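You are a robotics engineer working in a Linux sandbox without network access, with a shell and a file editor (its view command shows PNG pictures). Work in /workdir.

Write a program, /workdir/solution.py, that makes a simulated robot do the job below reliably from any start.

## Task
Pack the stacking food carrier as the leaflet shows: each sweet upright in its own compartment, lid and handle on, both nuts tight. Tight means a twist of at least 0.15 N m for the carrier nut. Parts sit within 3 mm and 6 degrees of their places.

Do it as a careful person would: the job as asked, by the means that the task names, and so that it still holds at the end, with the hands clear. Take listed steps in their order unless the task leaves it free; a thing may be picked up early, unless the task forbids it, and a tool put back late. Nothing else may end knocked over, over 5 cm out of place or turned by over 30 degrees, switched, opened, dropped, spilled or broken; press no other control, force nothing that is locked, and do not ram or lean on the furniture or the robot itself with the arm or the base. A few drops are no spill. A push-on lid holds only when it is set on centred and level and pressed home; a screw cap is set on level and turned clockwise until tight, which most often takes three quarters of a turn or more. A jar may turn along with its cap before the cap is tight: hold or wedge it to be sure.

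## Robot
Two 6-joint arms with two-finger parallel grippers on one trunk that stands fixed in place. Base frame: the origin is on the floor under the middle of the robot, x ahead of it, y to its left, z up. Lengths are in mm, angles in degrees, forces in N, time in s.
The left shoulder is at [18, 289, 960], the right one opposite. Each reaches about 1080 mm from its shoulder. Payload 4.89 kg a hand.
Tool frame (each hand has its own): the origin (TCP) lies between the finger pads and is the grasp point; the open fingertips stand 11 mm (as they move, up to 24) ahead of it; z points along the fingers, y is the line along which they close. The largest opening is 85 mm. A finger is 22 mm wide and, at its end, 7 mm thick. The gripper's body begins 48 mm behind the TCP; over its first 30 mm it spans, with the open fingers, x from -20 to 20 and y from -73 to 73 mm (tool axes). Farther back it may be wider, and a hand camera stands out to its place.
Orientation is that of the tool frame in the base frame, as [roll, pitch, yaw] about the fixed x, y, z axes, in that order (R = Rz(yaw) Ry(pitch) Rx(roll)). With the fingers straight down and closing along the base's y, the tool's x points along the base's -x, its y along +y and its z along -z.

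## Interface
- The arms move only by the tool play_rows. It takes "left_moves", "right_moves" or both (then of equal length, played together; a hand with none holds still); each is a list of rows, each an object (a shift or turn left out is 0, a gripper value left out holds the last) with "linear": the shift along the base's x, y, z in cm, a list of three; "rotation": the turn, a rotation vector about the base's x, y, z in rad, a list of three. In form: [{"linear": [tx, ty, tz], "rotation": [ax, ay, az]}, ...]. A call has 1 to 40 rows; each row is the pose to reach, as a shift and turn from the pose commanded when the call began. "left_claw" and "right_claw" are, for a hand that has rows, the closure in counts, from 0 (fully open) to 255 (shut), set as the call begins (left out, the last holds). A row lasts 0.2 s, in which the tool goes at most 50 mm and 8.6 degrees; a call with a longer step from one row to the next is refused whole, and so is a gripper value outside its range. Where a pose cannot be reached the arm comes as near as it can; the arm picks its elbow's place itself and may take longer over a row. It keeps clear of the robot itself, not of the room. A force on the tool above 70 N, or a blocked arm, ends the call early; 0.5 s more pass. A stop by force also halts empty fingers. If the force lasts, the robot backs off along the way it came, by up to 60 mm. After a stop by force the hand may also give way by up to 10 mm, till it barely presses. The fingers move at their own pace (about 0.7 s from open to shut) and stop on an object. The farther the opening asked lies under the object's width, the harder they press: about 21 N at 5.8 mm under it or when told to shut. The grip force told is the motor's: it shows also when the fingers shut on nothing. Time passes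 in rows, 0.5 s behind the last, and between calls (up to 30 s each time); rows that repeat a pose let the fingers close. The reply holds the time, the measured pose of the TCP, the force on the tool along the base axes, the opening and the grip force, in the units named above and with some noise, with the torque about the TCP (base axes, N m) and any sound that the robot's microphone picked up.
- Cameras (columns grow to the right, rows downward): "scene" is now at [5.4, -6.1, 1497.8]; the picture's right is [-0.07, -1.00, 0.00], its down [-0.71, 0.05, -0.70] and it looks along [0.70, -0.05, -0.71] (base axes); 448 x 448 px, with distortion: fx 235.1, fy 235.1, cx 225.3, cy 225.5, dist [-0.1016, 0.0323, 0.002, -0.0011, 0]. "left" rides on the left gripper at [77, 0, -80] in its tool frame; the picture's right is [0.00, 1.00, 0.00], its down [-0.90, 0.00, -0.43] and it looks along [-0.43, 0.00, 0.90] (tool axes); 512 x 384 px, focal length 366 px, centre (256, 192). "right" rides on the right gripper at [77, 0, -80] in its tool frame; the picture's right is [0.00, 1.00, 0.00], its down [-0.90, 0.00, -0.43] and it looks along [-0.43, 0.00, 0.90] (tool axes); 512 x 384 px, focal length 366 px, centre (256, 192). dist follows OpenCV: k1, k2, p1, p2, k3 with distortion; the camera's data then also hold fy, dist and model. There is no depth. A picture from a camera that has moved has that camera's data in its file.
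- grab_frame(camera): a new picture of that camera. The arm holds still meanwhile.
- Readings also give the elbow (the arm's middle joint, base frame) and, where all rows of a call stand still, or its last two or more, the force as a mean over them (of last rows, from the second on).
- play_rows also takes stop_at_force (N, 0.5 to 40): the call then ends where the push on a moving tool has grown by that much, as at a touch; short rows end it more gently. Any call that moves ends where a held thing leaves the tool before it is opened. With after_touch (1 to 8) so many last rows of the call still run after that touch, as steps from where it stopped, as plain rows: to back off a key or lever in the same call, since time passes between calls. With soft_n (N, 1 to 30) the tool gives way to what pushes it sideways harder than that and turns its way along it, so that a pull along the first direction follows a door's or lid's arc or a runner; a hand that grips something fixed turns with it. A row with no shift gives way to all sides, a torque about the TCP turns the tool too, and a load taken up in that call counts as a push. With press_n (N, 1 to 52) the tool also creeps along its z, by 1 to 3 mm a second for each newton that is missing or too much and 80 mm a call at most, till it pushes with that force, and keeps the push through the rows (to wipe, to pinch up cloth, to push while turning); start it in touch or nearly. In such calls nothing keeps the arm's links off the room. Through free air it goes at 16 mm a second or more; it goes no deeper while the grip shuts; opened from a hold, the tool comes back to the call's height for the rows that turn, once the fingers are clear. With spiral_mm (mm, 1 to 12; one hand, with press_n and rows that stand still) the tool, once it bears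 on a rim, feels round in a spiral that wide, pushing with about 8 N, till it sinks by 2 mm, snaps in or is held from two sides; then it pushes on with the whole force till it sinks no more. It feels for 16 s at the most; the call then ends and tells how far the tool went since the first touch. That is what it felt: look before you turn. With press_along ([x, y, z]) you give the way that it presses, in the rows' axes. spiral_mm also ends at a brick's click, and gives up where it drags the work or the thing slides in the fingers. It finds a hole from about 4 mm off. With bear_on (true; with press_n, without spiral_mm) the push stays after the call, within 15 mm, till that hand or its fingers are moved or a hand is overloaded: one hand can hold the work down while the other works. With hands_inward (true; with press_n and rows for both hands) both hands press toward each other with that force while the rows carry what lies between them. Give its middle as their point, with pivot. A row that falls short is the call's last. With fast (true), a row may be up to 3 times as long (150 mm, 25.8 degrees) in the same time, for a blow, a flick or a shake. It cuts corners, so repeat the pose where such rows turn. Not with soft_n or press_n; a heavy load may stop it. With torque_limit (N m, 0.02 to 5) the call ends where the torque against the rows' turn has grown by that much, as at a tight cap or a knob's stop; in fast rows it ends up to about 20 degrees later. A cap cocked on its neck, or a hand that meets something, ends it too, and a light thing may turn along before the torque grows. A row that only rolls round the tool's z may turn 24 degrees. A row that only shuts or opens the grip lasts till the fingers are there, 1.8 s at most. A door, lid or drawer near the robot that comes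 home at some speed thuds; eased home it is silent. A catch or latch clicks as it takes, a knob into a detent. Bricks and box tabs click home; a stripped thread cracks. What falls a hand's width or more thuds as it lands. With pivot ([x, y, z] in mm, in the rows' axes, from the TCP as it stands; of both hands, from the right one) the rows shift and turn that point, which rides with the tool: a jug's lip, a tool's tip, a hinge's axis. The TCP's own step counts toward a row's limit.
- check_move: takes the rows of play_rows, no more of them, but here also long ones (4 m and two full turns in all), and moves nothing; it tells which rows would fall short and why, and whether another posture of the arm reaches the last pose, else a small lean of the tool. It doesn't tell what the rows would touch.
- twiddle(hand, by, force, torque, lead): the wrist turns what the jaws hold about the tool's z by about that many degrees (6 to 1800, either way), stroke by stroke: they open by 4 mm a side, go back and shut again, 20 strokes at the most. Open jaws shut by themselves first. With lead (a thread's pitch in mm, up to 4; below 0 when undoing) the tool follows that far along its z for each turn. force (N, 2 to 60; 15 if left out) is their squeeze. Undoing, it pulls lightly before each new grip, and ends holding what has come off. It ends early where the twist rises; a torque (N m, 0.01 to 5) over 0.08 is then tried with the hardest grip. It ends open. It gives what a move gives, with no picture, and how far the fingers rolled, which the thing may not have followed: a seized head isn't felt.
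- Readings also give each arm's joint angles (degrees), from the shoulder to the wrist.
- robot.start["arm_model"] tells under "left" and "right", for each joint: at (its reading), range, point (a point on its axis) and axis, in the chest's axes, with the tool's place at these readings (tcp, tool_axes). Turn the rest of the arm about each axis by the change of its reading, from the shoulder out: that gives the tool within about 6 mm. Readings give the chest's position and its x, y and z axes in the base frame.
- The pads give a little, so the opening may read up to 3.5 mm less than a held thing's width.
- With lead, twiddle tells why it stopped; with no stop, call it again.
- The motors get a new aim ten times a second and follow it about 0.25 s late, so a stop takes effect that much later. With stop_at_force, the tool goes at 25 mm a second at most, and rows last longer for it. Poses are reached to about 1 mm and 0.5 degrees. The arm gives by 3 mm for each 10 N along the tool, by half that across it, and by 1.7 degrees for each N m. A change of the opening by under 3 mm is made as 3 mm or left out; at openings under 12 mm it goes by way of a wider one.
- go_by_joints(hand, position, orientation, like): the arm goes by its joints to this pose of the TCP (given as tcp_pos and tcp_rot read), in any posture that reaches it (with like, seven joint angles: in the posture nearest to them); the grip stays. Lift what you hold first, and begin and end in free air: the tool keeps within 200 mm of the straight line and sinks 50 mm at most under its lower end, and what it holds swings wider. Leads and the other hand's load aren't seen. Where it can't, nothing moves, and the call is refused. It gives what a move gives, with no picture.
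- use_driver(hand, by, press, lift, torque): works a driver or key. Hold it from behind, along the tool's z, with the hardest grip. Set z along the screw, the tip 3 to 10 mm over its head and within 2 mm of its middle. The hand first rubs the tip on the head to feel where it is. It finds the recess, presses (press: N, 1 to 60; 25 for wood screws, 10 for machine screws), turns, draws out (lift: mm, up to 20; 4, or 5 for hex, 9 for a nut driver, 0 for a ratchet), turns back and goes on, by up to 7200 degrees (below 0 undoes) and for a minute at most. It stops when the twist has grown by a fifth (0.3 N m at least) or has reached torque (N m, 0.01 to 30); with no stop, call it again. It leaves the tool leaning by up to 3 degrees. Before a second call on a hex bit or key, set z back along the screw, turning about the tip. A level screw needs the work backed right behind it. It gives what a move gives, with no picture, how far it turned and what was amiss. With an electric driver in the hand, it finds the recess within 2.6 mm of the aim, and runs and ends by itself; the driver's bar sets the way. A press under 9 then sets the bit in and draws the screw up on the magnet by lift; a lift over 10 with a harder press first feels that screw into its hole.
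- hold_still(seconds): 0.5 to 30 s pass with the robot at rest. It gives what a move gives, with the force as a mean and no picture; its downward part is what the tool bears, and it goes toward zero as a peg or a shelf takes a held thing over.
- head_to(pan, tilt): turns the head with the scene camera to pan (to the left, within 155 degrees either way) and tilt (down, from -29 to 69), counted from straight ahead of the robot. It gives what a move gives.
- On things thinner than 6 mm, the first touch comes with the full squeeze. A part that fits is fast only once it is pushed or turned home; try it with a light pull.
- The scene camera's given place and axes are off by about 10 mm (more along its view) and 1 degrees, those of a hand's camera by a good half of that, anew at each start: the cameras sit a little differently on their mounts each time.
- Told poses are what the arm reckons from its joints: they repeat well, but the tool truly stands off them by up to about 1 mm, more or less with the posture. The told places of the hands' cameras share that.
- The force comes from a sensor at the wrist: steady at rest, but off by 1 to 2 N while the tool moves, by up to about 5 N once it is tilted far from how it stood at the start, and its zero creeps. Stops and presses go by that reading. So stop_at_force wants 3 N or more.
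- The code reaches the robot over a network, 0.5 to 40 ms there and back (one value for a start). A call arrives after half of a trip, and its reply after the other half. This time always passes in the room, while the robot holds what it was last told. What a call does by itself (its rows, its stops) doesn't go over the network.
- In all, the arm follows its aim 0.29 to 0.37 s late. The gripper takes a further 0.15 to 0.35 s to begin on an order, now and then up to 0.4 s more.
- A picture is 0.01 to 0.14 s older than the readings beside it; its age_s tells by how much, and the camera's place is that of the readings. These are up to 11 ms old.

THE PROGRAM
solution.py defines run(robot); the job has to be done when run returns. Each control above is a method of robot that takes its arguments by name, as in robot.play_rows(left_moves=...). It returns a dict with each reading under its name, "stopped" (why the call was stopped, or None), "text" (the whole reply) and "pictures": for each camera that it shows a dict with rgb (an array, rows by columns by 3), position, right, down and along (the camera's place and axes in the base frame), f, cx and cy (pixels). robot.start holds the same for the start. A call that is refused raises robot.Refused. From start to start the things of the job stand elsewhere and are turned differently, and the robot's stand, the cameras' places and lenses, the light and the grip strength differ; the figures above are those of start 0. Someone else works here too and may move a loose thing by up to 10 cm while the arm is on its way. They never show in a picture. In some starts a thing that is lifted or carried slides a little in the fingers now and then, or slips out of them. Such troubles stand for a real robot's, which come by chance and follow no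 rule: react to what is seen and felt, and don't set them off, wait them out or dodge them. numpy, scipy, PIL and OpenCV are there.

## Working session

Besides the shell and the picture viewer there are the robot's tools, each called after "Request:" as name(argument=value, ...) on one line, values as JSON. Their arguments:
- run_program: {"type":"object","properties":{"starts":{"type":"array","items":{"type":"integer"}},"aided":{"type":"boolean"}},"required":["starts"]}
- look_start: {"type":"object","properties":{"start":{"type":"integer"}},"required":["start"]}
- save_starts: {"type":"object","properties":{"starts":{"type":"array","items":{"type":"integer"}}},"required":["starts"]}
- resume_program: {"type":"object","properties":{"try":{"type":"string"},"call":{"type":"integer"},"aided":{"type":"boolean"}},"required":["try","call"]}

Start 0 reads:
time: 0.0
left_tcp_pos: [547.1, 122.4, 1027.6]
left_tcp_rot: [-179.9, 0.0, 180.0]
left_force: [0.0, 0.0, 0.0]
left_wrist_torque: [0.0, 0.0, 0.0]
left_gripper_width: 85.1
left_gripper_force: 0.0
left_joint angles: [17.8, 10.6, 0.0, 95.5, 106.1, 89.9, 17.8]
left_elbow: [132.1, 389.0, 1378.0]
right_tcp_pos: [494.2, -360.8, 985.8]
right_tcp_rot: [180.0, 0.0, -180.0]
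right_force: [0.0, 0.0, 0.0]
right_wrist_torque: [0.0, 0.0, 0.0]
right_gripper_width: 85.1
right_gripper_force: 0.1
right_joint angles: [-10.1, -5.8, 0.0, 119.1, 113.2, 90.0, -10.0]
right_elbow: [19.2, -406.0, 1383.2]
chest position: [0.1, 0.1, 959.9]
chest axes: [[1.0, 0.0, 0.0], [0.0, 1.0, 0.0], [0.0, 0.0, 1.0]]
head pan, tilt: [-3.8, 45.4]
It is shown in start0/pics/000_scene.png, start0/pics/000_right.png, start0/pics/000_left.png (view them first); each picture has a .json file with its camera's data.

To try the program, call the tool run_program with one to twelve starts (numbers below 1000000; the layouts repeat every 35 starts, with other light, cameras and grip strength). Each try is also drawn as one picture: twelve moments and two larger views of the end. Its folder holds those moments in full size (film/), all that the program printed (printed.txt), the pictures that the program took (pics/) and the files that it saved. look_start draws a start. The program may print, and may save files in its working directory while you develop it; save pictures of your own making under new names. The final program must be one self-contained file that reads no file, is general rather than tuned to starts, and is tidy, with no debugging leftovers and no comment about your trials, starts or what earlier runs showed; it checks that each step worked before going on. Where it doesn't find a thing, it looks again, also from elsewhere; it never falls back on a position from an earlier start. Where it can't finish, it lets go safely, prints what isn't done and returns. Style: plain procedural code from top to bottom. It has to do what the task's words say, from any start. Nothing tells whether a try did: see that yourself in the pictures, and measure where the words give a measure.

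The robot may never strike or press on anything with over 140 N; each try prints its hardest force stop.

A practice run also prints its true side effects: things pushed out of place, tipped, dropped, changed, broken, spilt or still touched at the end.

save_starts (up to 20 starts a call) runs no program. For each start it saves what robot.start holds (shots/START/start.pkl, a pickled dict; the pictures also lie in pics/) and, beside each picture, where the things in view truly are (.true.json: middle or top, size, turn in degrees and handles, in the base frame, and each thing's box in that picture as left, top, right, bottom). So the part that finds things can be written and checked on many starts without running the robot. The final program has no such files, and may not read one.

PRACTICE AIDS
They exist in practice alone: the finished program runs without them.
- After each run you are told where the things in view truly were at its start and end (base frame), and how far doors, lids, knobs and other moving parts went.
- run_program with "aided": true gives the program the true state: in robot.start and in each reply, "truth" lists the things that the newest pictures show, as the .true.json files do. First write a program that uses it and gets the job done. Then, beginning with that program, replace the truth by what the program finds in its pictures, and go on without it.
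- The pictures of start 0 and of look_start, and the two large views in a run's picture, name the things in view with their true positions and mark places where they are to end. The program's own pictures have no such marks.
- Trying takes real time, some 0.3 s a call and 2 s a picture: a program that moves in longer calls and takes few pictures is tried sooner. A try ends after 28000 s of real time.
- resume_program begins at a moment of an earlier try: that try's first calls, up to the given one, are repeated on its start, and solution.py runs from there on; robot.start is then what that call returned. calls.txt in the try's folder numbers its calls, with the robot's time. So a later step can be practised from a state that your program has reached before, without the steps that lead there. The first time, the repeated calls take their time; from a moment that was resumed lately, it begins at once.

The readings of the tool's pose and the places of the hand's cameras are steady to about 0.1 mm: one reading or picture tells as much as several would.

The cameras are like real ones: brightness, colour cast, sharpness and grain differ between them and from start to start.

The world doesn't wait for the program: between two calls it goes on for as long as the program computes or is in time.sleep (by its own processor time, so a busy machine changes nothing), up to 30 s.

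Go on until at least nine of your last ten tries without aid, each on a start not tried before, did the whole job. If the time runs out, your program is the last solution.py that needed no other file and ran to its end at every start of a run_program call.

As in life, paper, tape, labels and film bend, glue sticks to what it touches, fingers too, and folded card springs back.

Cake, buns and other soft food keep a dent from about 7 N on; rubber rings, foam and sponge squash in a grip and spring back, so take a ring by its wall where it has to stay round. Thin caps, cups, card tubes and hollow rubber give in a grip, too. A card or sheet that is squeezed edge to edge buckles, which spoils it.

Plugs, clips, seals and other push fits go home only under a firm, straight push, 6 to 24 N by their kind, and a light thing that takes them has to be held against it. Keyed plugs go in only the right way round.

```bash
cd /workdir; ls -laR . | head -60; cat start0/pics/*.json; nproc; free -g; python3 -c "import cv2, scipy, numpy; print(cv2.__version__, scipy.__version__, numpy.__version__)"
```

```text
.:
total 16
drwxr-xr-x  4 agent agent 4096 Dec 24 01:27 .
drwxr-xr-x 22 root  root  4096 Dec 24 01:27 ..
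drwxr-xr-x  2 agent agent 4096 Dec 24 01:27 pics
drwxr-xr-x  3 agent agent 4096 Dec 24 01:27 start0

./pics:
total 8
drwxr-xr-x 2 agent agent 4096 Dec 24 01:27 .
drwxr-xr-x 4 agent agent 4096 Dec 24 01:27 ..

./start0:
total 12
drwxr-xr-x 3 agent agent 4096 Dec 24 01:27 .
drwxr-xr-x 4 agent agent 4096 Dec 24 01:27 ..
drwxr-xr-x 2 agent agent 4096 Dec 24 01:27 pics

./start0/pics:
total 788
drwxr-xr-x 2 agent agent   4096 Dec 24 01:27 .
drwxr-xr-x 3 agent agent   4096 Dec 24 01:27 ..
-rw-r--r-- 1 agent agent    191 Jan  1  1970 000_left.json
-rw-r--r-- 1 agent agent 265542 Jan  1  1970 000_left.png
-rw-r--r-- 1 agent agent    195 Jan  1  1970 000_right.json
-rw-r--r-- 1 agent agent 254198 Jan  1  1970 000_right.png
-rw-r--r-- 1 agent agent    270 Jan  1  1970 000_scene.json
-rw-r--r-- 1 agent agent 259668 Jan  1  1970 000_scene.png
{"position": [470.4, 122.2, 1106.7], "right": [0.0022, 1.0, -0.0008], "down": [0.9028, -0.0016, 0.43], "along": [0.43, -0.0017, -0.9028], "f": 365.7, "cx": 256.0, "cy": 192.0, "age_s": 0.024}{"position": [417.1, -360.8, 1065.9], "right": [0.0023, 1.0, -0.0001], "down": [0.9033, -0.002, 0.4289], "along": [0.4289, -0.0011, -0.9033], "f": 365.7, "cx": 256.0, "cy": 192.0, "age_s": 0.046}{"position": [5.4, -6.1, 1497.8], "right": [-0.0661, -0.9978, 0.0], "down": [-0.71, 0.0471, -0.7026], "along": [0.7011, -0.0465, -0.7116], "f": 235.1, "cx": 225.3, "cy": 225.5, "fy": 235.1, "dist": [-0.1016, 0.0323, 0.002, -0.0011, 0], "model": "radial", "age_s": 0.045}2
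               total        used        free      shared  buff/cache   available
Mem:               3           0           3           0           0           3
Swap:              0           0           0
4.12.0 1.16.1 2.3.5
```

View /workdir/start0/pics/000_scene.png

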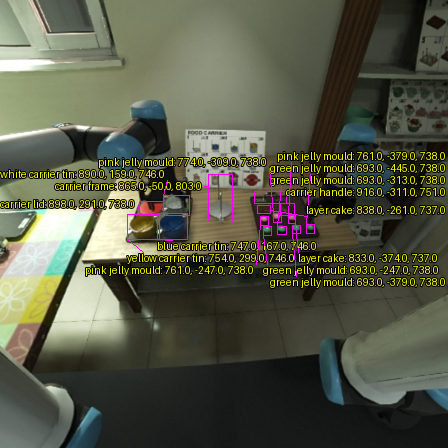

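View /workdir/start0/pics/000_right.png

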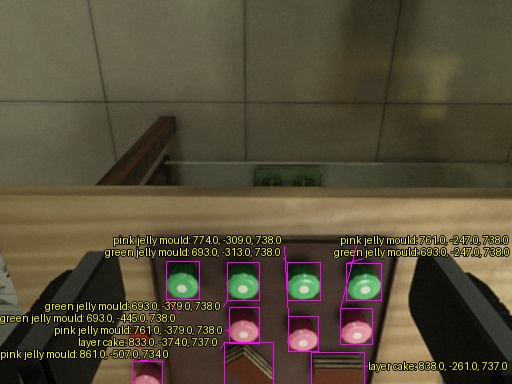

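View /workdir/start0/pics/000_left.png

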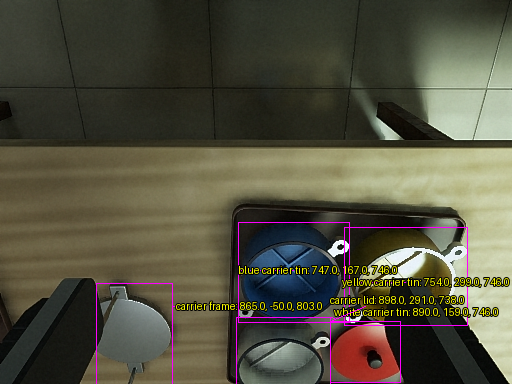

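Request:
save_starts(starts=[0,1,2,3,4,5,6,7,8,9,10,11,12,13,14,15,16,17,18,19])

```text
shots/0: start.pkl, pics/000_scene.true.json, pics/000_right.true.json, pics/000_left.true.json
shots/1: start.pkl, pics/000_scene.true.json, pics/000_right.true.json, pics/000_left.true.json
shots/2: start.pkl, pics/000_scene.true.json, pics/000_right.true.json, pics/000_left.true.json
shots/3: start.pkl, pics/000_scene.true.json, pics/000_right.true.json, pics/000_left.true.json
shots/4: start.pkl, pics/000_scene.true.json, pics/000_right.true.json, pics/000_left.true.json
shots/5: start.pkl, pics/000_scene.true.json, pics/000_right.true.json, pics/000_left.true.json
shots/6: start.pkl, pics/000_scene.true.json, pics/000_right.true.json, pics/000_left.true.json
shots/7: start.pkl, pics/000_scene.true.json, pics/000_right.true.json, pics/000_left.true.json
shots/8: start.pkl, pics/000_scene.true.json, pics/000_right.true.json, pics/000_left.true.json
shots/9: start.pkl, pics/000_scene.true.json, pics/000_right.true.json, pics/000_left.true.json
shots/10: start.pkl, pics/000_scene.true.json, pics/000_right.true.json, pics/000_left.true.json
shots/11: start.pkl, pics/000_scene.true.json, pics/000_right.true.json, pics/000_left.true.json
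shots/12: start.pkl, pics/000_scene.true.json, pics/000_right.true.json, pics/000_left.true.json
shots/13: start.pkl, pics/000_scene.true.json, pics/000_right.true.json, pics/000_left.true.json
shots/14: start.pkl, pics/000_scene.true.json, pics/000_right.true.json, pics/000_left.true.json
shots/15: start.pkl, pics/000_scene.true.json, pics/000_right.true.json, pics/000_left.true.json
shots/16: start.pkl, pics/000_scene.true.json, pics/000_right.true.json, pics/000_left.true.json
shots/17: start.pkl, pics/000_scene.true.json, pics/000_right.true.json, pics/000_left.true.json
shots/18: start.pkl, pics/000_scene.true.json, pics/000_right.true.json, pics/000_left.true.json
shots/19: start.pkl, pics/000_scene.true.json, pics/000_right.true.json, pics/000_left.true.json
```

Request:
look_start(start=1)

```text
time: 0.0
left_tcp_pos: [598.6, 174.1, 1013.3]
left_tcp_rot: [179.9, 0.0, 179.8]
left_force: [0.0, 0.0, 0.0]
left_wrist_torque: [0.0, 0.0, 0.0]
left_gripper_width: 85.3
left_gripper_force: 0.1
left_joint angles: [11.5, 14.0, 0.0, 93.4, 107.3, 90.1, 11.4]
left_elbow: [160.0, 393.0, 1372.0]
right_tcp_pos: [658.4, -427.0, 1068.0]
right_tcp_rot: [180.0, 0.0, 180.0]
right_force: [0.0, 0.0, 0.0]
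right_wrist_torque: [0.0, 0.0, 0.0]
right_gripper_width: 85.3
right_gripper_force: 0.0
right_joint angles: [-13.6, 13.1, 0.0, 86.3, 99.4, 90.0, -13.6]
right_elbow: [154.9, -435.9, 1374.2]
chest position: [-0.2, 0.0, 960.0]
chest axes: [[1.0, 0.0, 0.0], [0.0, 1.0, 0.0], [0.0, 0.0, 1.0]]
head pan, tilt: [-1.4, 32.6]
pictures: runs/002_start1/pics/000_scene.png, runs/002_start1/pics/000_right.png, runs/002_start1/pics/000_left.png
```

```bash
cd /workdir; cat shots/0/pics/000_scene.true.json; echo; python3 -c "
import pickle
d=pickle.load(open('shots/0/start.pkl','rb'))
for k,v in d.items():
    if k=='pictures':
        for c,p in v.items(): print(c,{a:(b if a!='rgb' else b.shape) for a,b in p.items()})
    else: print(k,repr(v))
"
```

```text
{"time_s": 0.0, "things": [{"name": "carrier frame", "centre": [865.0, -50.0, 803.0], "size": [162.0, 120.0, 166.0], "yaw": -179.0, "tilt": 0, "foot_top_z": [720.0, 885.0], "box": [208, 174, 232, 221]}, {"name": "blue carrier tin", "centre": [747.0, 167.0, 746.0], "size": [160.0, 114.0, 44.0], "yaw": -48.0, "tilt": 0, "foot_top_z": [724.0, 768.0], "box": [157, 213, 187, 239]}, {"name": "yellow carrier tin", "centre": [754.0, 299.0, 746.0], "size": [160.0, 114.0, 44.0], "yaw": -48.0, "tilt": 0, "foot_top_z": [724.0, 768.0], "box": [127, 214, 159, 239]}, {"name": "white carrier tin", "centre": [890.0, 159.0, 746.0], "size": [160.0, 114.0, 44.0], "yaw": -48.0, "tilt": 0, "foot_top_z": [724.0, 768.0], "box": [163, 195, 189, 215]}, {"name": "carrier lid", "centre": [898.0, 291.0, 738.0], "size": [117.0, 117.0, 28.0], "yaw": -93.0, "tilt": 0, "foot_top_z": [724.0, 752.0], "box": [139, 201, 163, 215]}, {"name": "carrier handle", "centre": [916.0, -311.0, 751.0], "size": [164.0, 22.0, 55.0], "yaw": -90.0, "tilt": 0, "foot_top_z": [724.0, 779.0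], "box": [254, 191, 286, 203]}, {"name": "green jelly mould", "centre": [693.0, -247.0, 738.0], "size": [36.0, 36.0, 28.0], "yaw": -90.0, "tilt": 0, "foot_top_z": [724.0, 752.0], "box": [263, 226, 271, 235]}, {"name": "green jelly mould", "centre": [693.0, -313.0, 738.0], "size": [36.0, 36.0, 28.0], "yaw": -90.0, "tilt": 0, "foot_top_z": [724.0, 752.0], "box": [277, 226, 286, 234]}, {"name": "green jelly mould", "centre": [693.0, -379.0, 738.0], "size": [36.0, 36.0, 28.0], "yaw": -90.0, "tilt": 0, "foot_top_z": [724.0, 752.0], "box": [292, 225, 300, 233]}, {"name": "green jelly mould", "centre": [693.0, -445.0, 738.0], "size": [36.0, 36.0, 28.0], "yaw": -90.0, "tilt": 0, "foot_top_z": [724.0, 752.0], "box": [306, 224, 314, 233]}, {"name": "pink jelly mould", "centre": [761.0, -247.0, 738.0], "size": [36.0, 36.0, 28.0], "yaw": -90.0, "tilt": 0, "foot_top_z": [724.0, 752.0], "box": [260, 216, 268, 225]}, {"name": "pink jelly mould", "centre": [774.0, -309.0, 738.0], "size": [36.0, 36.0, 28.0], "yaw": 83.0, "tilt": 0, "foot_top_z": [724.0, 752.0], "box": [273, 213, 281, 222]}, {"name": "pink jelly mould", "centre": [761.0, -379.0, 738.0], "size": [36.0, 36.0, 28.0], "yaw": -90.0, "tilt": 0, "foot_top_z": [724.0, 752.0], "box": [288, 214, 295, 223]}, {"name": "pink jelly mould", "centre": [861.0, -507.0, 734.0], "size": [36.0, 36.0, 28.0], "yaw": 95.0, "tilt": 0, "foot_top_z": [720.0, 748.0]}, {"name": "layer cake", "centre": [838.0, -261.0, 737.0], "size": [60.0, 32.0, 25.0], "yaw": -90.0, "tilt": 0, "foot_top_z": [724.0, 749.0], "box": [257, 205, 270, 213]}, {"name": "layer cake", "centre": [833.0, -374.0, 737.0], "size": [60.0, 32.0, 25.0], "yaw": 37.0, "tilt": 0, "foot_top_z": [724.0, 749.0], "box": [280, 203, 294, 215]}]}
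stopped None
text 'time: 0.0\nleft_tcp_pos: [547.1, 122.4, 1027.6]\nleft_tcp_rot: [-179.9, 0.0, 180.0]\nleft_force: [0.0, 0.0, 0.0]\nleft_wrist_torque: [0.0, 0.0, 0.0]\nleft_gripper_width: 85.1\nleft_gripper_force: 0.0\nleft_joint angles: [17.8, 10.6, 0.0, 95.5, 106.1, 89.9, 17.8]\nleft_elbow: [132.1, 389.0, 1378.0]\nright_tcp_pos: [494.2, -360.8, 985.8]\nright_tcp_rot: [180.0, 0.0, -180.0]\nright_force: [0.0, 0.0, 0.0]\nright_wrist_torque: [0.0, 0.0, 0.0]\nright_gripper_width: 85.1\nright_gripper_force: 0.1\nright_joint angles: [-10.1, -5.8, 0.0, 119.1, 113.2, 90.0, -10.0]\nright_elbow: [19.2, -406.0, 1383.2]\nchest position: [0.1, 0.1, 959.9]\nchest axes: [[1.0, 0.0, 0.0], [0.0, 1.0, 0.0], [0.0, 0.0, 1.0]]\nhead pan, tilt: [-3.8, 45.4]'
time 0.0
left_tcp_pos [547.1, 122.4, 1027.6]
left_tcp_rot [-179.9, 0.0, 180.0]
left_force [0.0, 0.0, 0.0]
left_wrist_torque [0.0, 0.0, 0.0]
left_gripper_width 85.1
left_gripper_force 0.0
left_joint angles [17.8, 10.6, 0.0, 95.5, 106.1, 89.9, 17.8]
left_elbow [132.1, 389.0, 1378.0]
right_tcp_pos [494.2, -360.8, 985.8]
right_tcp_rot [180.0, 0.0, -180.0]
right_force [0.0, 0.0, 0.0]
right_wrist_torque [0.0, 0.0, 0.0]
right_gripper_width 85.1
right_gripper_force 0.1
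right_joint angles [-10.1, -5.8, 0.0, 119.1, 113.2, 90.0, -10.0]
right_elbow [19.2, -406.0, 1383.2]
chest position [0.1, 0.1, 959.9]
chest axes [[1.0, 0.0, 0.0], [0.0, 1.0, 0.0], [0.0, 0.0, 1.0]]
head pan, tilt [-3.8, 45.4]
scene {'position': array([   5.4,   -6.1, 1497.8]), 'right': array([-0.0661, -0.9978,  0.    ]), 'down': array([-0.71  ,  0.0471, -0.7026]), 'along': array([ 0.7011, -0.0465, -0.7116]), 'f': 235.1, 'cx': 225.3, 'cy': 225.5, 'fy': 235.1, 'dist': array([-0.1016,  0.0323,  0.002 , -0.0011,  0.    ]), 'model': 'radial', 'age_s': 0.045, 'rgb': (448, 448, 3)}
right {'position': array([ 417.1, -360.8, 1065.9]), 'right': array([ 2.3e-03,  1.0e+00, -1.0e-04]), 'down': array([ 0.9033, -0.002 ,  0.4289]), 'along': array([ 0.4289, -0.0011, -0.9033]), 'f': 365.7, 'cx': 256.0, 'cy': 192.0, 'age_s': 0.046, 'rgb': (384, 512, 3)}
left {'position': array([ 470.4,  122.2, 1106.7]), 'right': array([ 2.2e-03,  1.0e+00, -8.0e-04]), 'down': array([ 0.9028, -0.0016,  0.43  ]), 'along': array([ 0.43  , -0.0017, -0.9028]), 'f': 365.7, 'cx': 256.0, 'cy': 192.0, 'age_s': 0.024, 'rgb': (384, 512, 3)}
arm_model {'left': {'at': [17.84, 10.59, 0.0, 95.45, 106.07, 89.93, 17.83], 'range': [[-170.0, 170.0], [-95.0, 112.0], [0.0, 0.0], [2.0, 164.0], [-66.0, 273.0], [-170.0, 170.0], [-175.0, 175.0]], 'point': [[60.0, 420.0, 0.0], [17.7, 288.6, 0.0], [17.7, 288.6, 0.0], [132.2, 389.4, 417.8], [490.8, 274.0, 309.4], [451.9, 153.1, 309.4], [547.1, 122.3, 209.5]], 'axis': [[0.0, 0.0, -1.0], [0.3063, 0.9519, 0.0], [0.0, 0.0, 0.0], [0.3063, 0.9519, 0.0], [-0.3063, -0.9519, 0.0], [0.9519, -0.3063, 0.0005], [-0.0001, 0.0013, 1.0]], 'slides': [False, False, False, False, False, False, False], 'tcp': [547.2, 122.2, 67.4], 'tool_axes': [[-1.0, 0.0002, -0.0001], [0.0002, 1.0, -0.0013], [0.0001, -0.0013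, -1.0]]}, 'right': {'at': [-10.06, -5.78, 0.0, 119.06, 113.25, 90.02, -10.04], 'range': [[-170.0, 170.0], [-95.0, 112.0], [0.0, 0.0], [2.0, 164.0], [-66.0, 273.0], [-170.0, 170.0], [-175.0, 175.0]], 'point': [[60.0, -420.0, 0.0], [84.1, -284.1, 0.0], [84.1, -284.1, 0.0], [19.1, -405.6, 422.8], [373.6, -468.5, 267.9], [395.8, -343.5, 267.9], [494.2, -361.0, 167.8]], 'axis': [[0.0, 0.0, 1.0], [0.1746, 0.9846, 0.0], [0.0, 0.0, 0.0], [0.1746, 0.9846, 0.0], [-0.1746, -0.9846, 0.0], [-0.9846, 0.1746, 0.0007], [-0.0007, -0.0003, -1.0]], 'slides': [False, False, False, False, False, False, False], 'tcp': [494.1, -361.0, 25.8], 'tool_axes': [[-1.0, 0.0003, 0.0007], [0.0003, 1.0, -0.0003], [-0.0007, -0.0003, -1.0]]}}
```

Request:
save_starts(starts=[20,21,22,23,24,25,26,27,28,29,30,31,32,33,34])

```text
shots/20: start.pkl, pics/000_scene.true.json, pics/000_right.true.json, pics/000_left.true.json
shots/21: start.pkl, pics/000_scene.true.json, pics/000_right.true.json, pics/000_left.true.json
shots/22: start.pkl, pics/000_scene.true.json, pics/000_right.true.json, pics/000_left.true.json
shots/23: start.pkl, pics/000_scene.true.json, pics/000_right.true.json, pics/000_left.true.json
shots/24: start.pkl, pics/000_scene.true.json, pics/000_right.true.json, pics/000_left.true.json
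shots/25: start.pkl, pics/000_scene.true.json, pics/000_right.true.json, pics/000_left.true.json
shots/26: start.pkl, pics/000_scene.true.json, pics/000_right.true.json, pics/000_left.true.json
shots/27: start.pkl, pics/000_scene.true.json, pics/000_right.true.json, pics/000_left.true.json
shots/28: start.pkl, pics/000_scene.true.json, pics/000_right.true.json, pics/000_left.true.json
shots/29: start.pkl, pics/000_scene.true.json, pics/000_right.true.json, pics/000_left.true.json
shots/30: start.pkl, pics/000_scene.true.json, pics/000_right.true.json, pics/000_left.true.json
shots/31: start.pkl, pics/000_scene.true.json, pics/000_right.true.json, pics/000_left.true.json
shots/32: start.pkl, pics/000_scene.true.json, pics/000_right.true.json, pics/000_left.true.json
shots/33: start.pkl, pics/000_scene.true.json, pics/000_right.true.json, pics/000_left.true.json
shots/34: start.pkl, pics/000_scene.true.json, pics/000_right.true.json, pics/000_left.true.json
```

```bash
cd /workdir; mkdir -p tmp; cat > tmp/mont.py <<'E'
import pickle, numpy as np, cv2
for b in range(3):
    ims=[]
    for s in range(b*12,b*12+12):
        d=pickle.load(open(f'shots/{s%35}/start.pkl','rb'))
        im=d['pictures']['scene']['rgb'][110:290,85:365]
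        im=cv2.resize(im,None,fx=2,fy=2,interpolation=cv2.INTER_CUBIC).copy()
        cv2.putText(im,str(s),(5,25),0,0.8,(255,255,0),2)
        ims.append(im)
    m=np.vstack([np.hstack(ims[i*3:i*3+3]) for i in range(4)])
    cv2.imwrite(f'tmp/m{b}.png',m[:,:,::-1])
E
python3 tmp/mont.py; python3 - <<'E'
import json
for s in range(0,6):
    t=json.load(open(f'/workdir/shots/{s}/pics/000_scene.true.json'))
    print(s)
    for x in t['things']: print('   ',x['name'],x['centre'],x['size'],x['yaw'],x['tilt'],x['foot_top_z'], {k:v for k,v in x.items() if k not in('name','centre','size','yaw','tilt','foot_top_z','box')} or '')
E
```

```text
0
    carrier frame [865.0, -50.0, 803.0] [162.0, 120.0, 166.0] -179.0 0 [720.0, 885.0] 
    blue carrier tin [747.0, 167.0, 746.0] [160.0, 114.0, 44.0] -48.0 0 [724.0, 768.0] 
    yellow carrier tin [754.0, 299.0, 746.0] [160.0, 114.0, 44.0] -48.0 0 [724.0, 768.0] 
    white carrier tin [890.0, 159.0, 746.0] [160.0, 114.0, 44.0] -48.0 0 [724.0, 768.0] 
    carrier lid [898.0, 291.0, 738.0] [117.0, 117.0, 28.0] -93.0 0 [724.0, 752.0] 
    carrier handle [916.0, -311.0, 751.0] [164.0, 22.0, 55.0] -90.0 0 [724.0, 779.0] 
    green jelly mould [693.0, -247.0, 738.0] [36.0, 36.0, 28.0] -90.0 0 [724.0, 752.0] 
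    green jelly mould [693.0, -313.0, 738.0] [36.0, 36.0, 28.0] -90.0 0 [724.0, 752.0] 
    green jelly mould [693.0, -379.0, 738.0] [36.0, 36.0, 28.0] -90.0 0 [724.0, 752.0] 
    green jelly mould [693.0, -445.0, 738.0] [36.0, 36.0, 28.0] -90.0 0 [724.0, 752.0] 
    pink jelly mould [761.0, -247.0, 738.0] [36.0, 36.0, 28.0] -90.0 0 [724.0, 752.0] 
    pink jelly mould [774.0, -309.0, 738.0] [36.0, 36.0, 28.0] 83.0 0 [724.0, 752.0] 
    pink jelly mould [761.0, -379.0, 738.0] [36.0, 36.0, 28.0] -90.0 0 [724.0, 752.0] 
    pink jelly mould [861.0, -507.0, 734.0] [36.0, 36.0, 28.0] 95.0 0 [720.0, 748.0] 
    layer cake [838.0, -261.0, 737.0] [60.0, 32.0, 25.0] -90.0 0 [724.0, 749.0] 
    layer cake [833.0, -374.0, 737.0] [60.0, 32.0, 25.0] 37.0 0 [724.0, 749.0] 
1
    carrier frame [942.0, -29.0, 803.0] [162.0, 120.0, 166.0] 41.0 0 [720.0, 885.0] 
    blue carrier tin [779.0, 216.0, 746.0] [160.0, 114.0, 44.0] -54.0 0 [724.0, 768.0] 
    yellow carrier tin [800.0, 346.0, 746.0] [160.0, 114.0, 44.0] -54.0 0 [724.0, 768.0] 
    white carrier tin [921.0, 193.0, 746.0] [160.0, 114.0, 44.0] -54.0 0 [724.0, 768.0] 
    carrier lid [942.0, 324.0, 738.0] [117.0, 117.0, 28.0] -99.0 0 [724.0, 752.0] 
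    carrier handle [966.0, -261.0, 751.0] [164.0, 22.0, 55.0] -90.0 0 [724.0, 779.0] 
    green jelly mould [743.0, -197.0, 738.0] [36.0, 36.0, 28.0] -90.0 0 [724.0, 752.0] 
    green jelly mould [743.0, -263.0, 738.0] [36.0, 36.0, 28.0] -90.0 0 [724.0, 752.0] 
    green jelly mould [933.0, -462.0, 734.0] [36.0, 36.0, 28.0] 141.0 0 [720.0, 748.0] 
    green jelly mould [743.0, -395.0, 738.0] [36.0, 36.0, 28.0] -90.0 0 [724.0, 752.0] 
    pink jelly mould [811.0, -197.0, 738.0] [36.0, 36.0, 28.0] -90.0 0 [724.0, 752.0] 
    pink jelly mould [811.0, -263.0, 738.0] [36.0, 36.0, 28.0] -90.0 0 [724.0, 752.0] 
    pink jelly mould [779.0, -458.0, 734.0] [36.0, 36.0, 28.0] 3.0 0 [720.0, 748.0] 
    pink jelly mould [797.0, -331.0, 738.0] [36.0, 36.0, 28.0] 136.0 0 [724.0, 752.0] 
    layer cake [888.0, -211.0, 737.0] [60.0, 32.0, 25.0] -90.0 0 [724.0, 749.0] 
    layer cake [904.0, -308.0, 737.0] [60.0, 32.0, 25.0] 22.0 0 [724.0, 749.0] 
2
    carrier frame [729.0, 53.0, 803.0] [162.0, 120.0, 166.0] 12.0 0 [720.0, 885.0] 
    blue carrier tin [674.0, 294.0, 746.0] [160.0, 114.0, 44.0] -46.0 0 [724.0, 768.0] 
    yellow carrier tin [677.0, 426.0, 746.0] [160.0, 114.0, 44.0] -46.0 0 [724.0, 768.0] 
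    white carrier tin [818.0, 290.0, 746.0] [160.0, 114.0, 44.0] -46.0 0 [724.0, 768.0] 
    carrier lid [821.0, 422.0, 738.0] [117.0, 117.0, 28.0] -91.0 0 [724.0, 752.0] 
    carrier handle [880.0, -212.0, 751.0] [164.0, 22.0, 55.0] -92.0 0 [724.0, 779.0] 
    green jelly mould [643.0, -147.0, 738.0] [36.0, 36.0, 28.0] -90.0 0 [724.0, 752.0] 
    green jelly mould [856.0, -410.0, 734.0] [36.0, 36.0, 28.0] -52.0 0 [720.0, 748.0] 
    green jelly mould [643.0, -279.0, 738.0] [36.0, 36.0, 28.0] -90.0 0 [724.0, 752.0] 
    green jelly mould [790.0, -332.0, 738.0] [36.0, 36.0, 28.0] 100.0 0 [724.0, 752.0] 
    pink jelly mould [711.0, -147.0, 738.0] [36.0, 36.0, 28.0] -90.0 0 [724.0, 752.0] 
    pink jelly mould [643.0, -202.0, 738.0] [36.0, 36.0, 28.0] 113.0 0 [724.0, 752.0] 
    pink jelly mould [695.0, -267.0, 738.0] [36.0, 36.0, 28.0] -163.0 0 [724.0, 752.0] 
    pink jelly mould [632.0, -331.0, 738.0] [36.0, 36.0, 28.0] 106.0 0 [724.0, 752.0] 
    layer cake [788.0, -161.0, 737.0] [60.0, 32.0, 25.0] -90.0 0 [724.0, 749.0] 
    layer cake [857.0, -334.0, 737.0] [60.0, 32.0, 25.0] 23.0 0 [724.0, 749.0] 
3
    carrier frame [909.0, 86.0, 803.0] [162.0, 120.0, 166.0] -90.0 0 [720.0, 885.0] 
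    blue carrier tin [743.0, 312.0, 746.0] [160.0, 114.0, 44.0] -46.0 0 [724.0, 768.0] 
    yellow carrier tin [745.0, 444.0, 746.0] [160.0, 114.0, 44.0] -46.0 0 [724.0, 768.0] 
    white carrier tin [887.0, 309.0, 746.0] [160.0, 114.0, 44.0] -46.0 0 [724.0, 768.0] 
    carrier lid [889.0, 441.0, 738.0] [117.0, 117.0, 28.0] -91.0 0 [724.0, 752.0] 
    carrier handle [916.0, -211.0, 751.0] [164.0, 22.0, 55.0] -90.0 0 [724.0, 779.0] 
    green jelly mould [693.0, -147.0, 738.0] [36.0, 36.0, 28.0] -90.0 0 [724.0, 752.0] 
    green jelly mould [693.0, -213.0, 738.0] [36.0, 36.0, 28.0] -90.0 0 [724.0, 752.0] 
    green jelly mould [693.0, -279.0, 738.0] [36.0, 36.0, 28.0] -90.0 0 [724.0, 752.0] 
    green jelly mould [687.0, -352.0, 738.0] [36.0, 36.0, 28.0] -128.0 0 [724.0, 752.0] 
    pink jelly mould [761.0, -147.0, 738.0] [36.0, 36.0, 28.0] -90.0 0 [724.0, 752.0] 
    pink jelly mould [752.0, -224.0, 738.0] [36.0, 36.0, 28.0] 115.0 0 [724.0, 752.0] 
    pink jelly mould [804.0, -409.0, 734.0] [36.0, 36.0, 28.0] -164.0 0 [720.0, 748.0] 
    pink jelly mould [770.0, -292.0, 738.0] [36.0, 36.0, 28.0] 117.0 0 [724.0, 752.0] 
    layer cake [838.0, -161.0, 737.0] [60.0, 32.0, 25.0] -90.0 0 [724.0, 749.0] 
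    layer cake [844.0, -259.0, 737.0] [60.0, 32.0, 25.0] -41.0 0 [724.0, 749.0] 
4
    carrier frame [919.0, 114.0, 803.0] [162.0, 120.0, 166.0] 58.0 0 [720.0, 885.0] 
    blue carrier tin [802.0, 339.0, 746.0] [160.0, 114.0, 44.0] -39.0 0 [724.0, 768.0] 
    yellow carrier tin [788.0, 471.0, 746.0] [160.0, 114.0, 44.0] -39.0 0 [724.0, 768.0] 
    white carrier tin [945.0, 354.0, 746.0] [160.0, 114.0, 44.0] -39.0 0 [724.0, 768.0] 
    carrier lid [932.0, 485.0, 738.0] [117.0, 117.0, 28.0] -84.0 0 [724.0, 752.0] 
    carrier handle [955.0, -141.0, 751.0] [164.0, 22.0, 55.0] -86.0 0 [724.0, 779.0] 
    green jelly mould [728.0, -93.0, 738.0] [36.0, 36.0, 28.0] -86.0 0 [724.0, 752.0] 
    green jelly mould [915.0, -202.0, 738.0] [36.0, 36.0, 28.0] 100.0 0 [724.0, 752.0] 
    green jelly mould [735.0, -176.0, 738.0] [36.0, 36.0, 28.0] -132.0 0 [724.0, 752.0] 
    green jelly mould [846.0, -297.0, 738.0] [36.0, 36.0, 28.0] 26.0 0 [724.0, 752.0] 
    pink jelly mould [795.0, -89.0, 738.0] [36.0, 36.0, 28.0] -86.0 0 [724.0, 752.0] 
    pink jelly mould [819.0, -191.0, 738.0] [36.0, 36.0, 28.0] 102.0 0 [724.0, 752.0] 
    pink jelly mould [780.0, -284.0, 738.0] [36.0, 36.0, 28.0] 24.0 0 [724.0, 752.0] 
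    pink jelly mould [732.0, -361.0, 734.0] [36.0, 36.0, 28.0] -65.0 0 [720.0, 748.0] 
    layer cake [873.0, -97.0, 737.0] [60.0, 32.0, 25.0] -86.0 0 [724.0, 749.0] 
    layer cake [956.0, -279.0, 737.0] [60.0, 32.0, 25.0] 170.0 0 [724.0, 749.0] 
5
    carrier frame [805.0, 7.0, 803.0] [162.0, 120.0, 166.0] -109.0 0 [720.0, 885.0] 
    blue carrier tin [714.0, 245.0, 746.0] [160.0, 114.0, 44.0] -45.0 0 [724.0, 768.0] 
    yellow carrier tin [713.0, 377.0, 746.0] [160.0, 114.0, 44.0] -45.0 0 [724.0, 768.0] 
    white carrier tin [858.0, 246.0, 746.0] [160.0, 114.0, 44.0] -45.0 0 [724.0, 768.0] 
    carrier lid [857.0, 378.0, 738.0] [117.0, 117.0, 28.0] -90.0 0 [724.0, 752.0] 
    carrier handle [916.0, -245.0, 751.0] [164.0, 22.0, 55.0] -87.0 0 [724.0, 779.0] 
    green jelly mould [690.0, -191.0, 738.0] [36.0, 36.0, 28.0] -87.0 0 [724.0, 752.0] 
    green jelly mould [693.0, -257.0, 738.0] [36.0, 36.0, 28.0] -87.0 0 [724.0, 752.0] 
    green jelly mould [696.0, -323.0, 738.0] [36.0, 36.0, 28.0] -87.0 0 [724.0, 752.0] 
    green jelly mould [702.0, -461.0, 734.0] [36.0, 36.0, 28.0] -1.0 0 [720.0, 748.0] 
    pink jelly mould [758.0, -188.0, 738.0] [36.0, 36.0, 28.0] -87.0 0 [724.0, 752.0] 
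    pink jelly mould [761.0, -254.0, 738.0] [36.0, 36.0, 28.0] -87.0 0 [724.0, 752.0] 
    pink jelly mould [776.0, -334.0, 738.0] [36.0, 36.0, 28.0] -101.0 0 [724.0, 752.0] 
    pink jelly mould [785.0, -462.0, 734.0] [36.0, 36.0, 28.0] 56.0 0 [720.0, 748.0] 
    layer cake [836.0, -199.0, 737.0] [60.0, 32.0, 25.0] -87.0 0 [724.0, 749.0] 
    layer cake [846.0, -280.0, 737.0] [60.0, 32.0, 25.0] -28.0 0 [724.0, 749.0] 
```

View /workdir/tmp/m0.png

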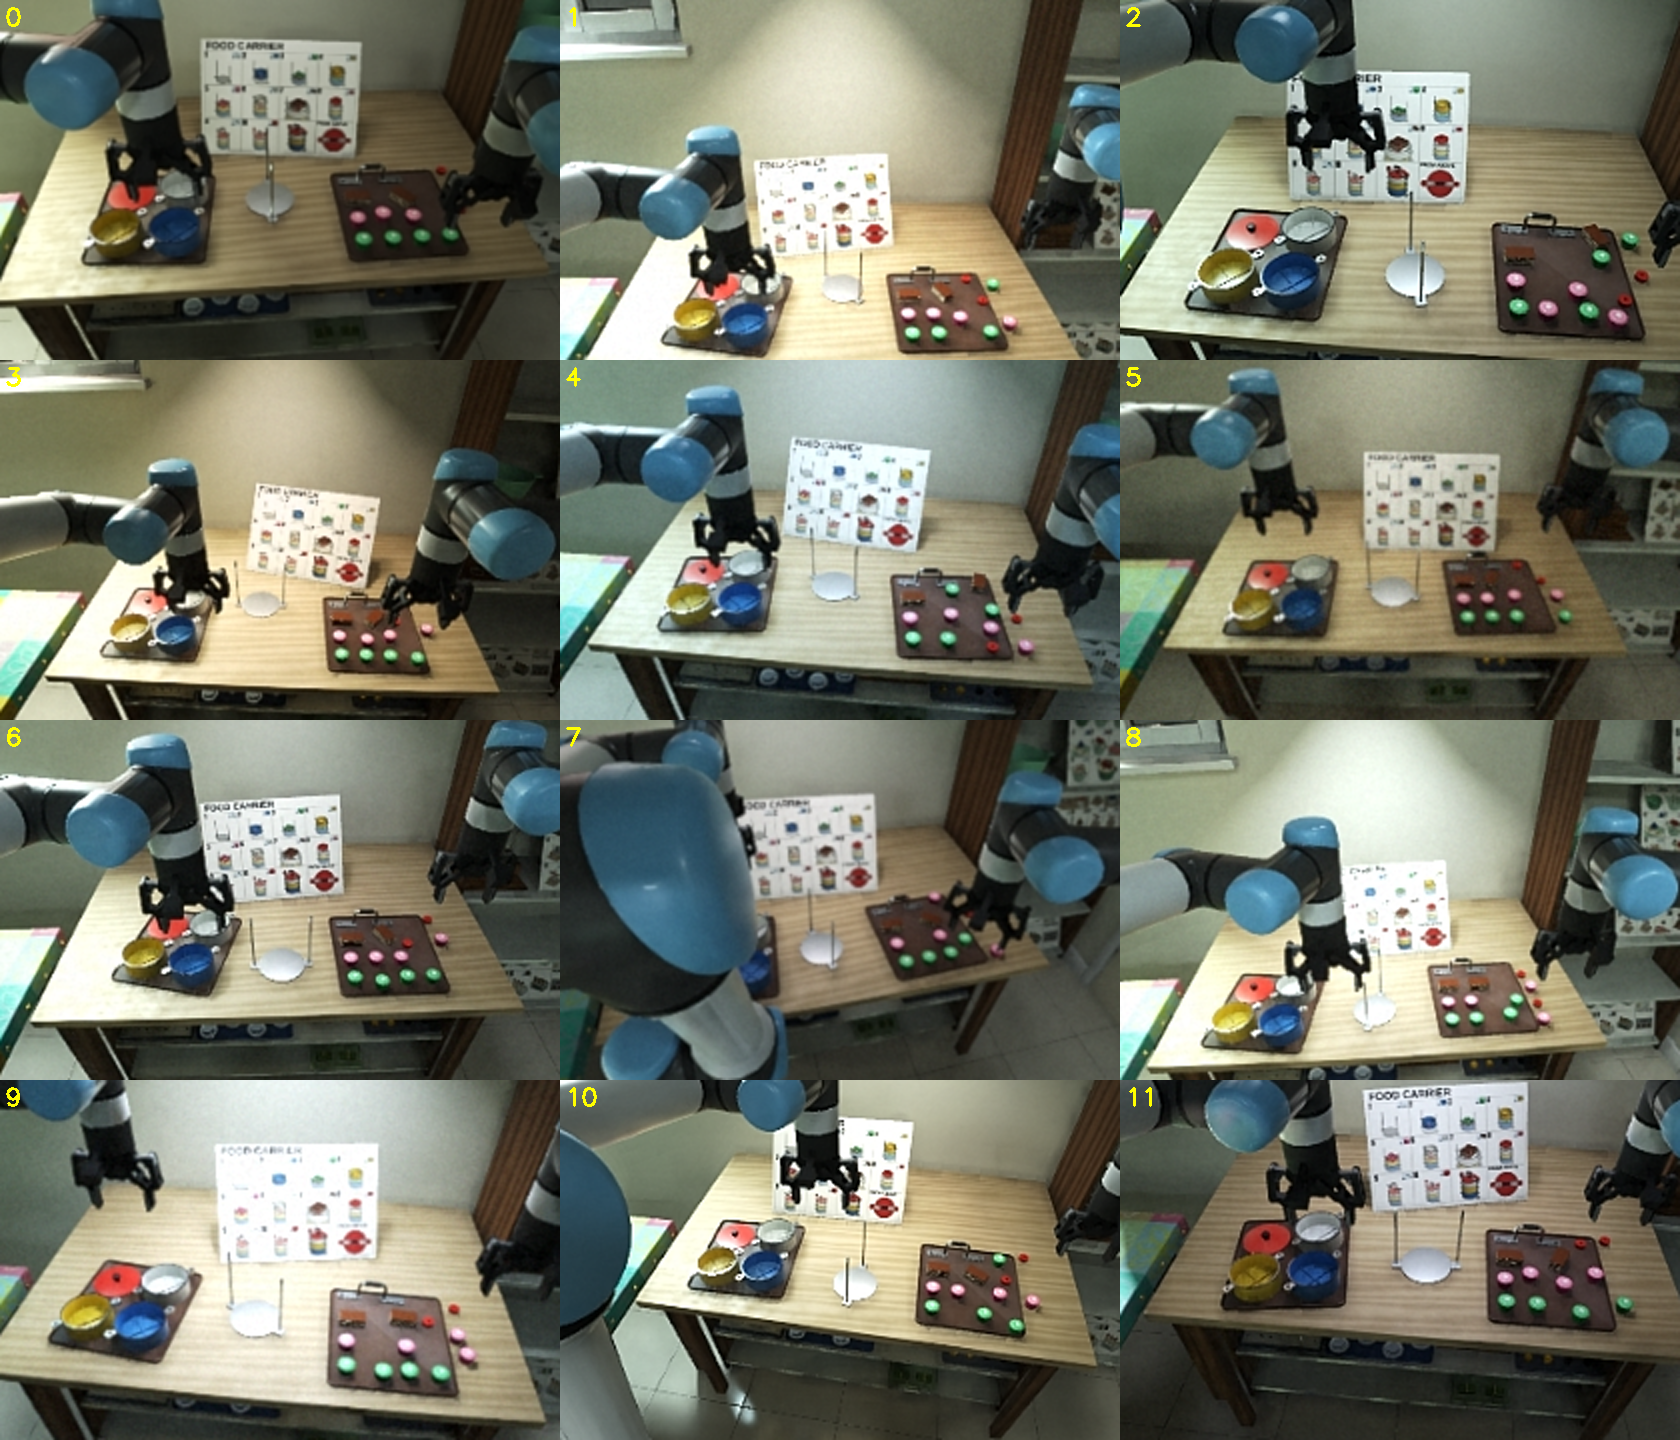

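```bash
cd /workdir; python3 - <<'E'
import json,collections,numpy as np,pickle
R=collections.defaultdict(list)
for s in range(35):
    seen={}
    for c in ('scene','left','right'):
        t=json.load(open(f'/workdir/shots/{s}/pics/000_{c}.true.json'))
        for x in t['things']:
            seen[(x['name'],tuple(x['centre']))]=x
    cnt=collections.Counter(k[0] for k in seen)
    d=pickle.load(open(f'shots/{s}/start.pkl','rb'))
    fr=[x for x in seen.values() if x['name']=='carrier frame']
    print(s,len(seen),fr[0]['centre'] if fr else None,fr[0]['yaw'] if fr else None,d['head pan, tilt'],d['pictures']['scene']['position'],d['pictures']['scene']['f'],d['pictures']['left']['f'],d['pictures']['right']['f'],d['chest position'],d['left_tcp_pos'],d['right_tcp_pos'])
    for x in seen.values(): R[x['name']].append(x['centre']+x['size']+[x['yaw'],x['tilt']]+x['foot_top_z'])
for k,v in R.items():
    v=np.array(v);print(k,len(v));print('  ',v.min(0));print('  ',v.max(0))
E
```

```text
0 16 [865.0, -50.0, 803.0] -179.0 [-3.8, 45.4] [   5.4   -6.1 1497.8] 235.1 365.7 365.7 [0.1, 0.1, 959.9] [547.1, 122.4, 1027.6] [494.2, -360.8, 985.8]
1 16 [942.0, -29.0, 803.0] 41.0 [-1.4, 32.6] [  16.5   -2.6 1519.1] 216.8 365.7 365.7 [-0.2, 0.0, 960.0] [598.6, 174.1, 1013.3] [658.4, -427.0, 1068.0]
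2 16 [729.0, 53.0, 803.0] 12.0 [5.8, 42.0] [   8.4    9.5 1503.3] 254.6 365.7 365.7 [0.0, 0.0, 960.0] [664.3, 171.5, 1037.8] [543.1, -349.6, 989.6]
3 16 [909.0, 86.0, 803.0] -90.0 [2.6, 39.0] [  11.4    4.5 1508.3] 185.1 365.7 365.7 [-0.0, -0.1, 959.9] [588.5, 189.1, 989.6] [509.4, -234.0, 1044.0]
4 16 [919.0, 114.0, 803.0] 58.0 [6.9, 41.4] [   8.6   11.3 1504.1] 220.6 365.7 365.7 [0.1, 0.0, 960.0] [617.1, 245.5, 1025.8] [561.0, -273.0, 1016.3]
5 16 [805.0, 7.0, 803.0] -109.0 [0.0, 44.1] [6.9000e+00 1.0000e-01 1.4998e+03] 192.5 365.7 365.7 [-0.2, 0.1, 960.1] [664.7, 226.0, 1034.8] [669.4, -359.1, 1046.2]
6 16 [763.0, -18.0, 803.0] 92.0 [-1.1, 43.7] [   7.3   -1.8 1500.5] 206.0 365.7 365.7 [-0.0, -0.1, 959.9] [544.1, 134.5, 1049.2] [609.8, -353.6, 1047.8]
7 16 [580.0, 462.0, 803.0] 59.0 [31.7, 47.5] [  -9.9   47.1 1494.5] 188.3 365.7 365.7 [0.1, -0.1, 959.9] [422.9, 575.9, 1061.9] [553.9, 85.3, 1003.9]
8 16 [814.0, 11.0, 803.0] -16.0 [-3.2, 35.9] [  13.6   -5.5 1513.6] 196.0 365.7 365.7 [-0.0, 0.1, 960.0] [554.6, 78.7, 1045.7] [548.1, -354.6, 1057.0]
9 16 [769.0, 116.0, 803.0] 59.0 [5.3, 45.2] [   5.4    8.5 1498.1] 232.8 365.7 365.7 [0.1, -0.1, 960.0] [683.7, 332.0, 1071.7] [588.3, -330.5, 1022.9]
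10 16 [706.0, 110.0, 803.0] 172.0 [10.6, 51.2] [-1.0000e+00  1.5800e+01  1.4874e+03] 196.0 365.7 365.7 [-0.0, 0.0, 960.0] [607.0, 168.5, 1055.9] [614.6, -357.6, 999.9]
11 16 [808.0, 32.0, 803.0] -86.0 [5.4, 49.6] [8.0000e-01 8.3000e+00 1.4912e+03] 240.2 365.7 365.7 [0.1, 0.0, 960.1] [582.4, 197.3, 1025.7] [709.2, -315.5, 976.4]
12 16 [762.0, 48.0, 803.0] -125.0 [1.8, 51.7] [-1.300e+00  2.700e+00  1.488e+03] 190.2 365.7 365.7 [0.3, -0.0, 960.0] [604.6, 229.8, 1004.1] [608.8, -314.2, 1043.1]
13 16 [710.0, 40.0, 803.0] 128.0 [4.1, 45.9] [   4.8    6.5 1496.9] 215.6 365.7 365.7 [0.0, -0.2, 960.1] [641.4, 240.3, 1001.3] [608.3, -354.6, 1071.2]
14 16 [854.0, -77.0, 803.0] -24.0 [-5.2, 46.3] [   4.3   -8.3 1496.4] 252.0 365.7 365.7 [-0.1, 0.0, 960.1] [643.4, 70.4, 989.7] [568.2, -514.1, 1045.0]
15 16 [662.0, 48.0, 803.0] 61.0 [7.4, 38.0] [  11.3   12.7 1510. ] 203.1 365.7 365.7 [0.0, -0.0, 960.0] [637.2, 247.8, 976.6] [625.7, -440.7, 995.1]
16 16 [736.0, 20.0, 803.0] -58.0 [2.7, 51.3] [-9.0000e-01  4.0000e+00  1.4886e+03] 208.5 365.7 365.7 [0.0, -0.1, 960.0] [551.3, 101.5, 1051.0] [553.6, -293.1, 967.6]
17 16 [708.0, 50.0, 803.0] 33.0 [1.6, 46.2] [   4.7    2.6 1496.4] 238.9 365.7 365.7 [-0.0, -0.1, 960.0] [610.6, 143.0, 1015.8] [653.9, -395.9, 972.5]
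18 16 [809.0, 32.0, 803.0] -67.0 [4.6, 38.7] [  11.3    7.9 1508.8] 226.8 365.7 365.7 [0.0, 0.1, 959.9] [582.0, 215.0, 1050.9] [714.5, -305.8, 1010.0]
19 16 [672.0, -14.0, 803.0] 75.0 [1.6, 49.3] [1.4000e+00 2.5000e+00 1.4915e+03] 227.5 365.7 365.7 [0.0, -0.1, 960.0] [540.7, 146.4, 1052.1] [651.7, -384.6, 1044.0]
20 16 [880.0, -31.0, 803.0] -154.0 [-2.4, 45.0] [   5.9   -3.8 1498.3] 194.7 365.7 365.7 [0.0, 0.2, 960.0] [543.4, 135.8, 1010.5] [524.4, -428.3, 967.6]
21 16 [708.0, 53.0, 803.0] 179.0 [4.7, 47.3] [   3.3    7.3 1494.8] 215.3 365.7 365.7 [-0.0, 0.1, 959.8] [568.4, 221.1, 1030.2] [588.3, -252.6, 1021.4]
22 16 [939.0, 24.0, 803.0] -61.0 [2.3, 32.7] [  15.9    4.  1519.3] 232.7 365.7 365.7 [0.2, -0.1, 960.0] [670.5, 233.9, 986.9] [662.5, -398.7, 1065.1]
23 16 [694.0, -46.0, 803.0] -39.0 [1.2, 46.6] [   4.4    1.9 1495.8] 210.3 365.7 365.7 [0.1, 0.3, 960.0] [545.1, 127.5, 980.5] [552.0, -454.3, 1016.1]
24 16 [828.0, 39.0, 803.0] 7.0 [6.0, 47.9] [   2.5    9.3 1493.8] 203.7 365.7 365.7 [-0.2, 0.0, 960.0] [686.9, 248.8, 1034.8] [629.1, -397.5, 969.6]
25 16 [772.0, 2.0, 803.0] -98.0 [-0.9, 46.5] [   4.4   -1.5 1496.1] 209.3 365.7 365.7 [0.0, -0.1, 960.0] [551.8, 96.7, 1051.4] [569.1, -296.6, 966.3]
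26 16 [796.0, -38.0, 803.0] -20.0 [-0.5, 40.7] [ 9.9000e+00 -8.0000e-01  1.5054e+03] 206.7 365.7 365.7 [-0.1, -0.0, 960.0] [589.6, 131.7, 988.0] [522.5, -317.6, 1071.3]
27 16 [726.0, -31.0, 803.0] 23.0 [-1.0, 41.9] [ 8.9000e+00 -1.5000e+00  1.5034e+03] 250.6 365.7 365.7 [0.1, -0.0, 960.1] [591.8, 120.7, 1059.6] [591.5, -509.4, 1046.5]
28 16 [825.0, 1.0, 803.0] 0.0 [0.5, 41.6] [9.1000e+00 8.0000e-01 1.5038e+03] 188.2 365.7 365.7 [0.0, 0.1, 959.9] [659.5, 187.0, 990.0] [715.3, -376.0, 1002.3]
29 16 [879.0, 21.0, 803.0] -153.0 [0.2, 43.7] [7.2000e+00 3.0000e-01 1.5004e+03] 257.4 365.7 365.7 [0.1, 0.0, 960.0] [549.7, 110.3, 1020.9] [644.3, -359.9, 1017.9]
30 16 [793.0, 24.0, 803.0] -19.0 [3.8, 36.7] [  13.     6.5 1512.3] 224.8 365.7 365.7 [-0.1, 0.2, 960.0] [573.3, 208.4, 1068.4] [618.2, -314.9, 993.4]
31 16 [825.0, -92.0, 803.0] -17.0 [-4.7, 44.4] [   6.3   -7.6 1499.4] 208.4 365.7 365.7 [0.1, -0.0, 959.9] [594.5, 93.1, 962.7] [497.6, -359.9, 971.1]
32 16 [905.0, -66.0, 803.0] -52.0 [-3.6, 44.6] [   6.2   -5.7 1498.9] 187.3 365.7 365.7 [-0.0, -0.0, 960.0] [545.7, 127.7, 963.3] [664.6, -394.9, 973.6]
33 16 [718.0, -1.0, 803.0] -67.0 [2.6, 49.0] [   1.7    4.  1492.1] 219.8 365.7 365.7 [0.0, -0.0, 960.1] [544.6, 132.8, 990.4] [539.7, -384.6, 992.2]
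34 16 [849.0, -90.0, 803.0] 28.0 [-1.8, 49.3] [   1.5   -2.7 1491.7] 252.0 365.7 365.7 [0.1, 0.1, 960.0] [551.5, 98.2, 1011.9] [468.4, -399.1, 1066.1]
carrier frame 35
   [ 580.  -92.  803.  162.  120.  166. -179.    0.  720.  885.]
   [942. 462. 803. 162. 120. 166. 179.   0. 720. 885.]
blue carrier tin 35
   [396. 152. 746. 160. 114.  44. -65.   0. 724. 768.]
   [824. 561. 746. 160. 114.  44.  -3.   0. 724. 768.]
yellow carrier tin 35
   [309. 284. 746. 160. 114.  44. -65.   0. 724. 768.]
   [815. 659. 746. 160. 114.  44.  -3.   0. 724. 768.]
white carrier tin 35
   [504. 158. 746. 160. 114.  44. -65.   0. 724. 768.]
   [964. 656. 746. 160. 114.  44.  -3.   0. 724. 768.]
carrier lid 35
   [ 416.  290.  738.  117.  117.   28. -110.    0.  724.  752.]
   [959. 755. 738. 117. 117.  28. -48.   0. 724. 752.]
carrier handle 35
   [ 805. -347.  751.  164.   22.   55.  -92.    0.  724.  779.]
   [968. 357. 751. 164.  22.  55.  95.   0. 724. 779.]
green jelly mould 140
   [ 579. -513.  734.   36.   36.   28. -179.    0.  720.  748.]
   [933. 236. 738.  36.  36.  28. 180.   0. 724. 752.]
pink jelly mould 140
   [ 615. -513.  734.   36.   36.   28. -168.    0.  720.  748.]
   [964. 286. 738.  36.  36.  28. 179.   0. 724. 752.]
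layer cake 70
   [ 724. -506.  733.   60.   32.   25. -167.    0.  720.  745.]
   [956. 333. 737.  60.  32.  25. 180.   0. 724. 749.]
```

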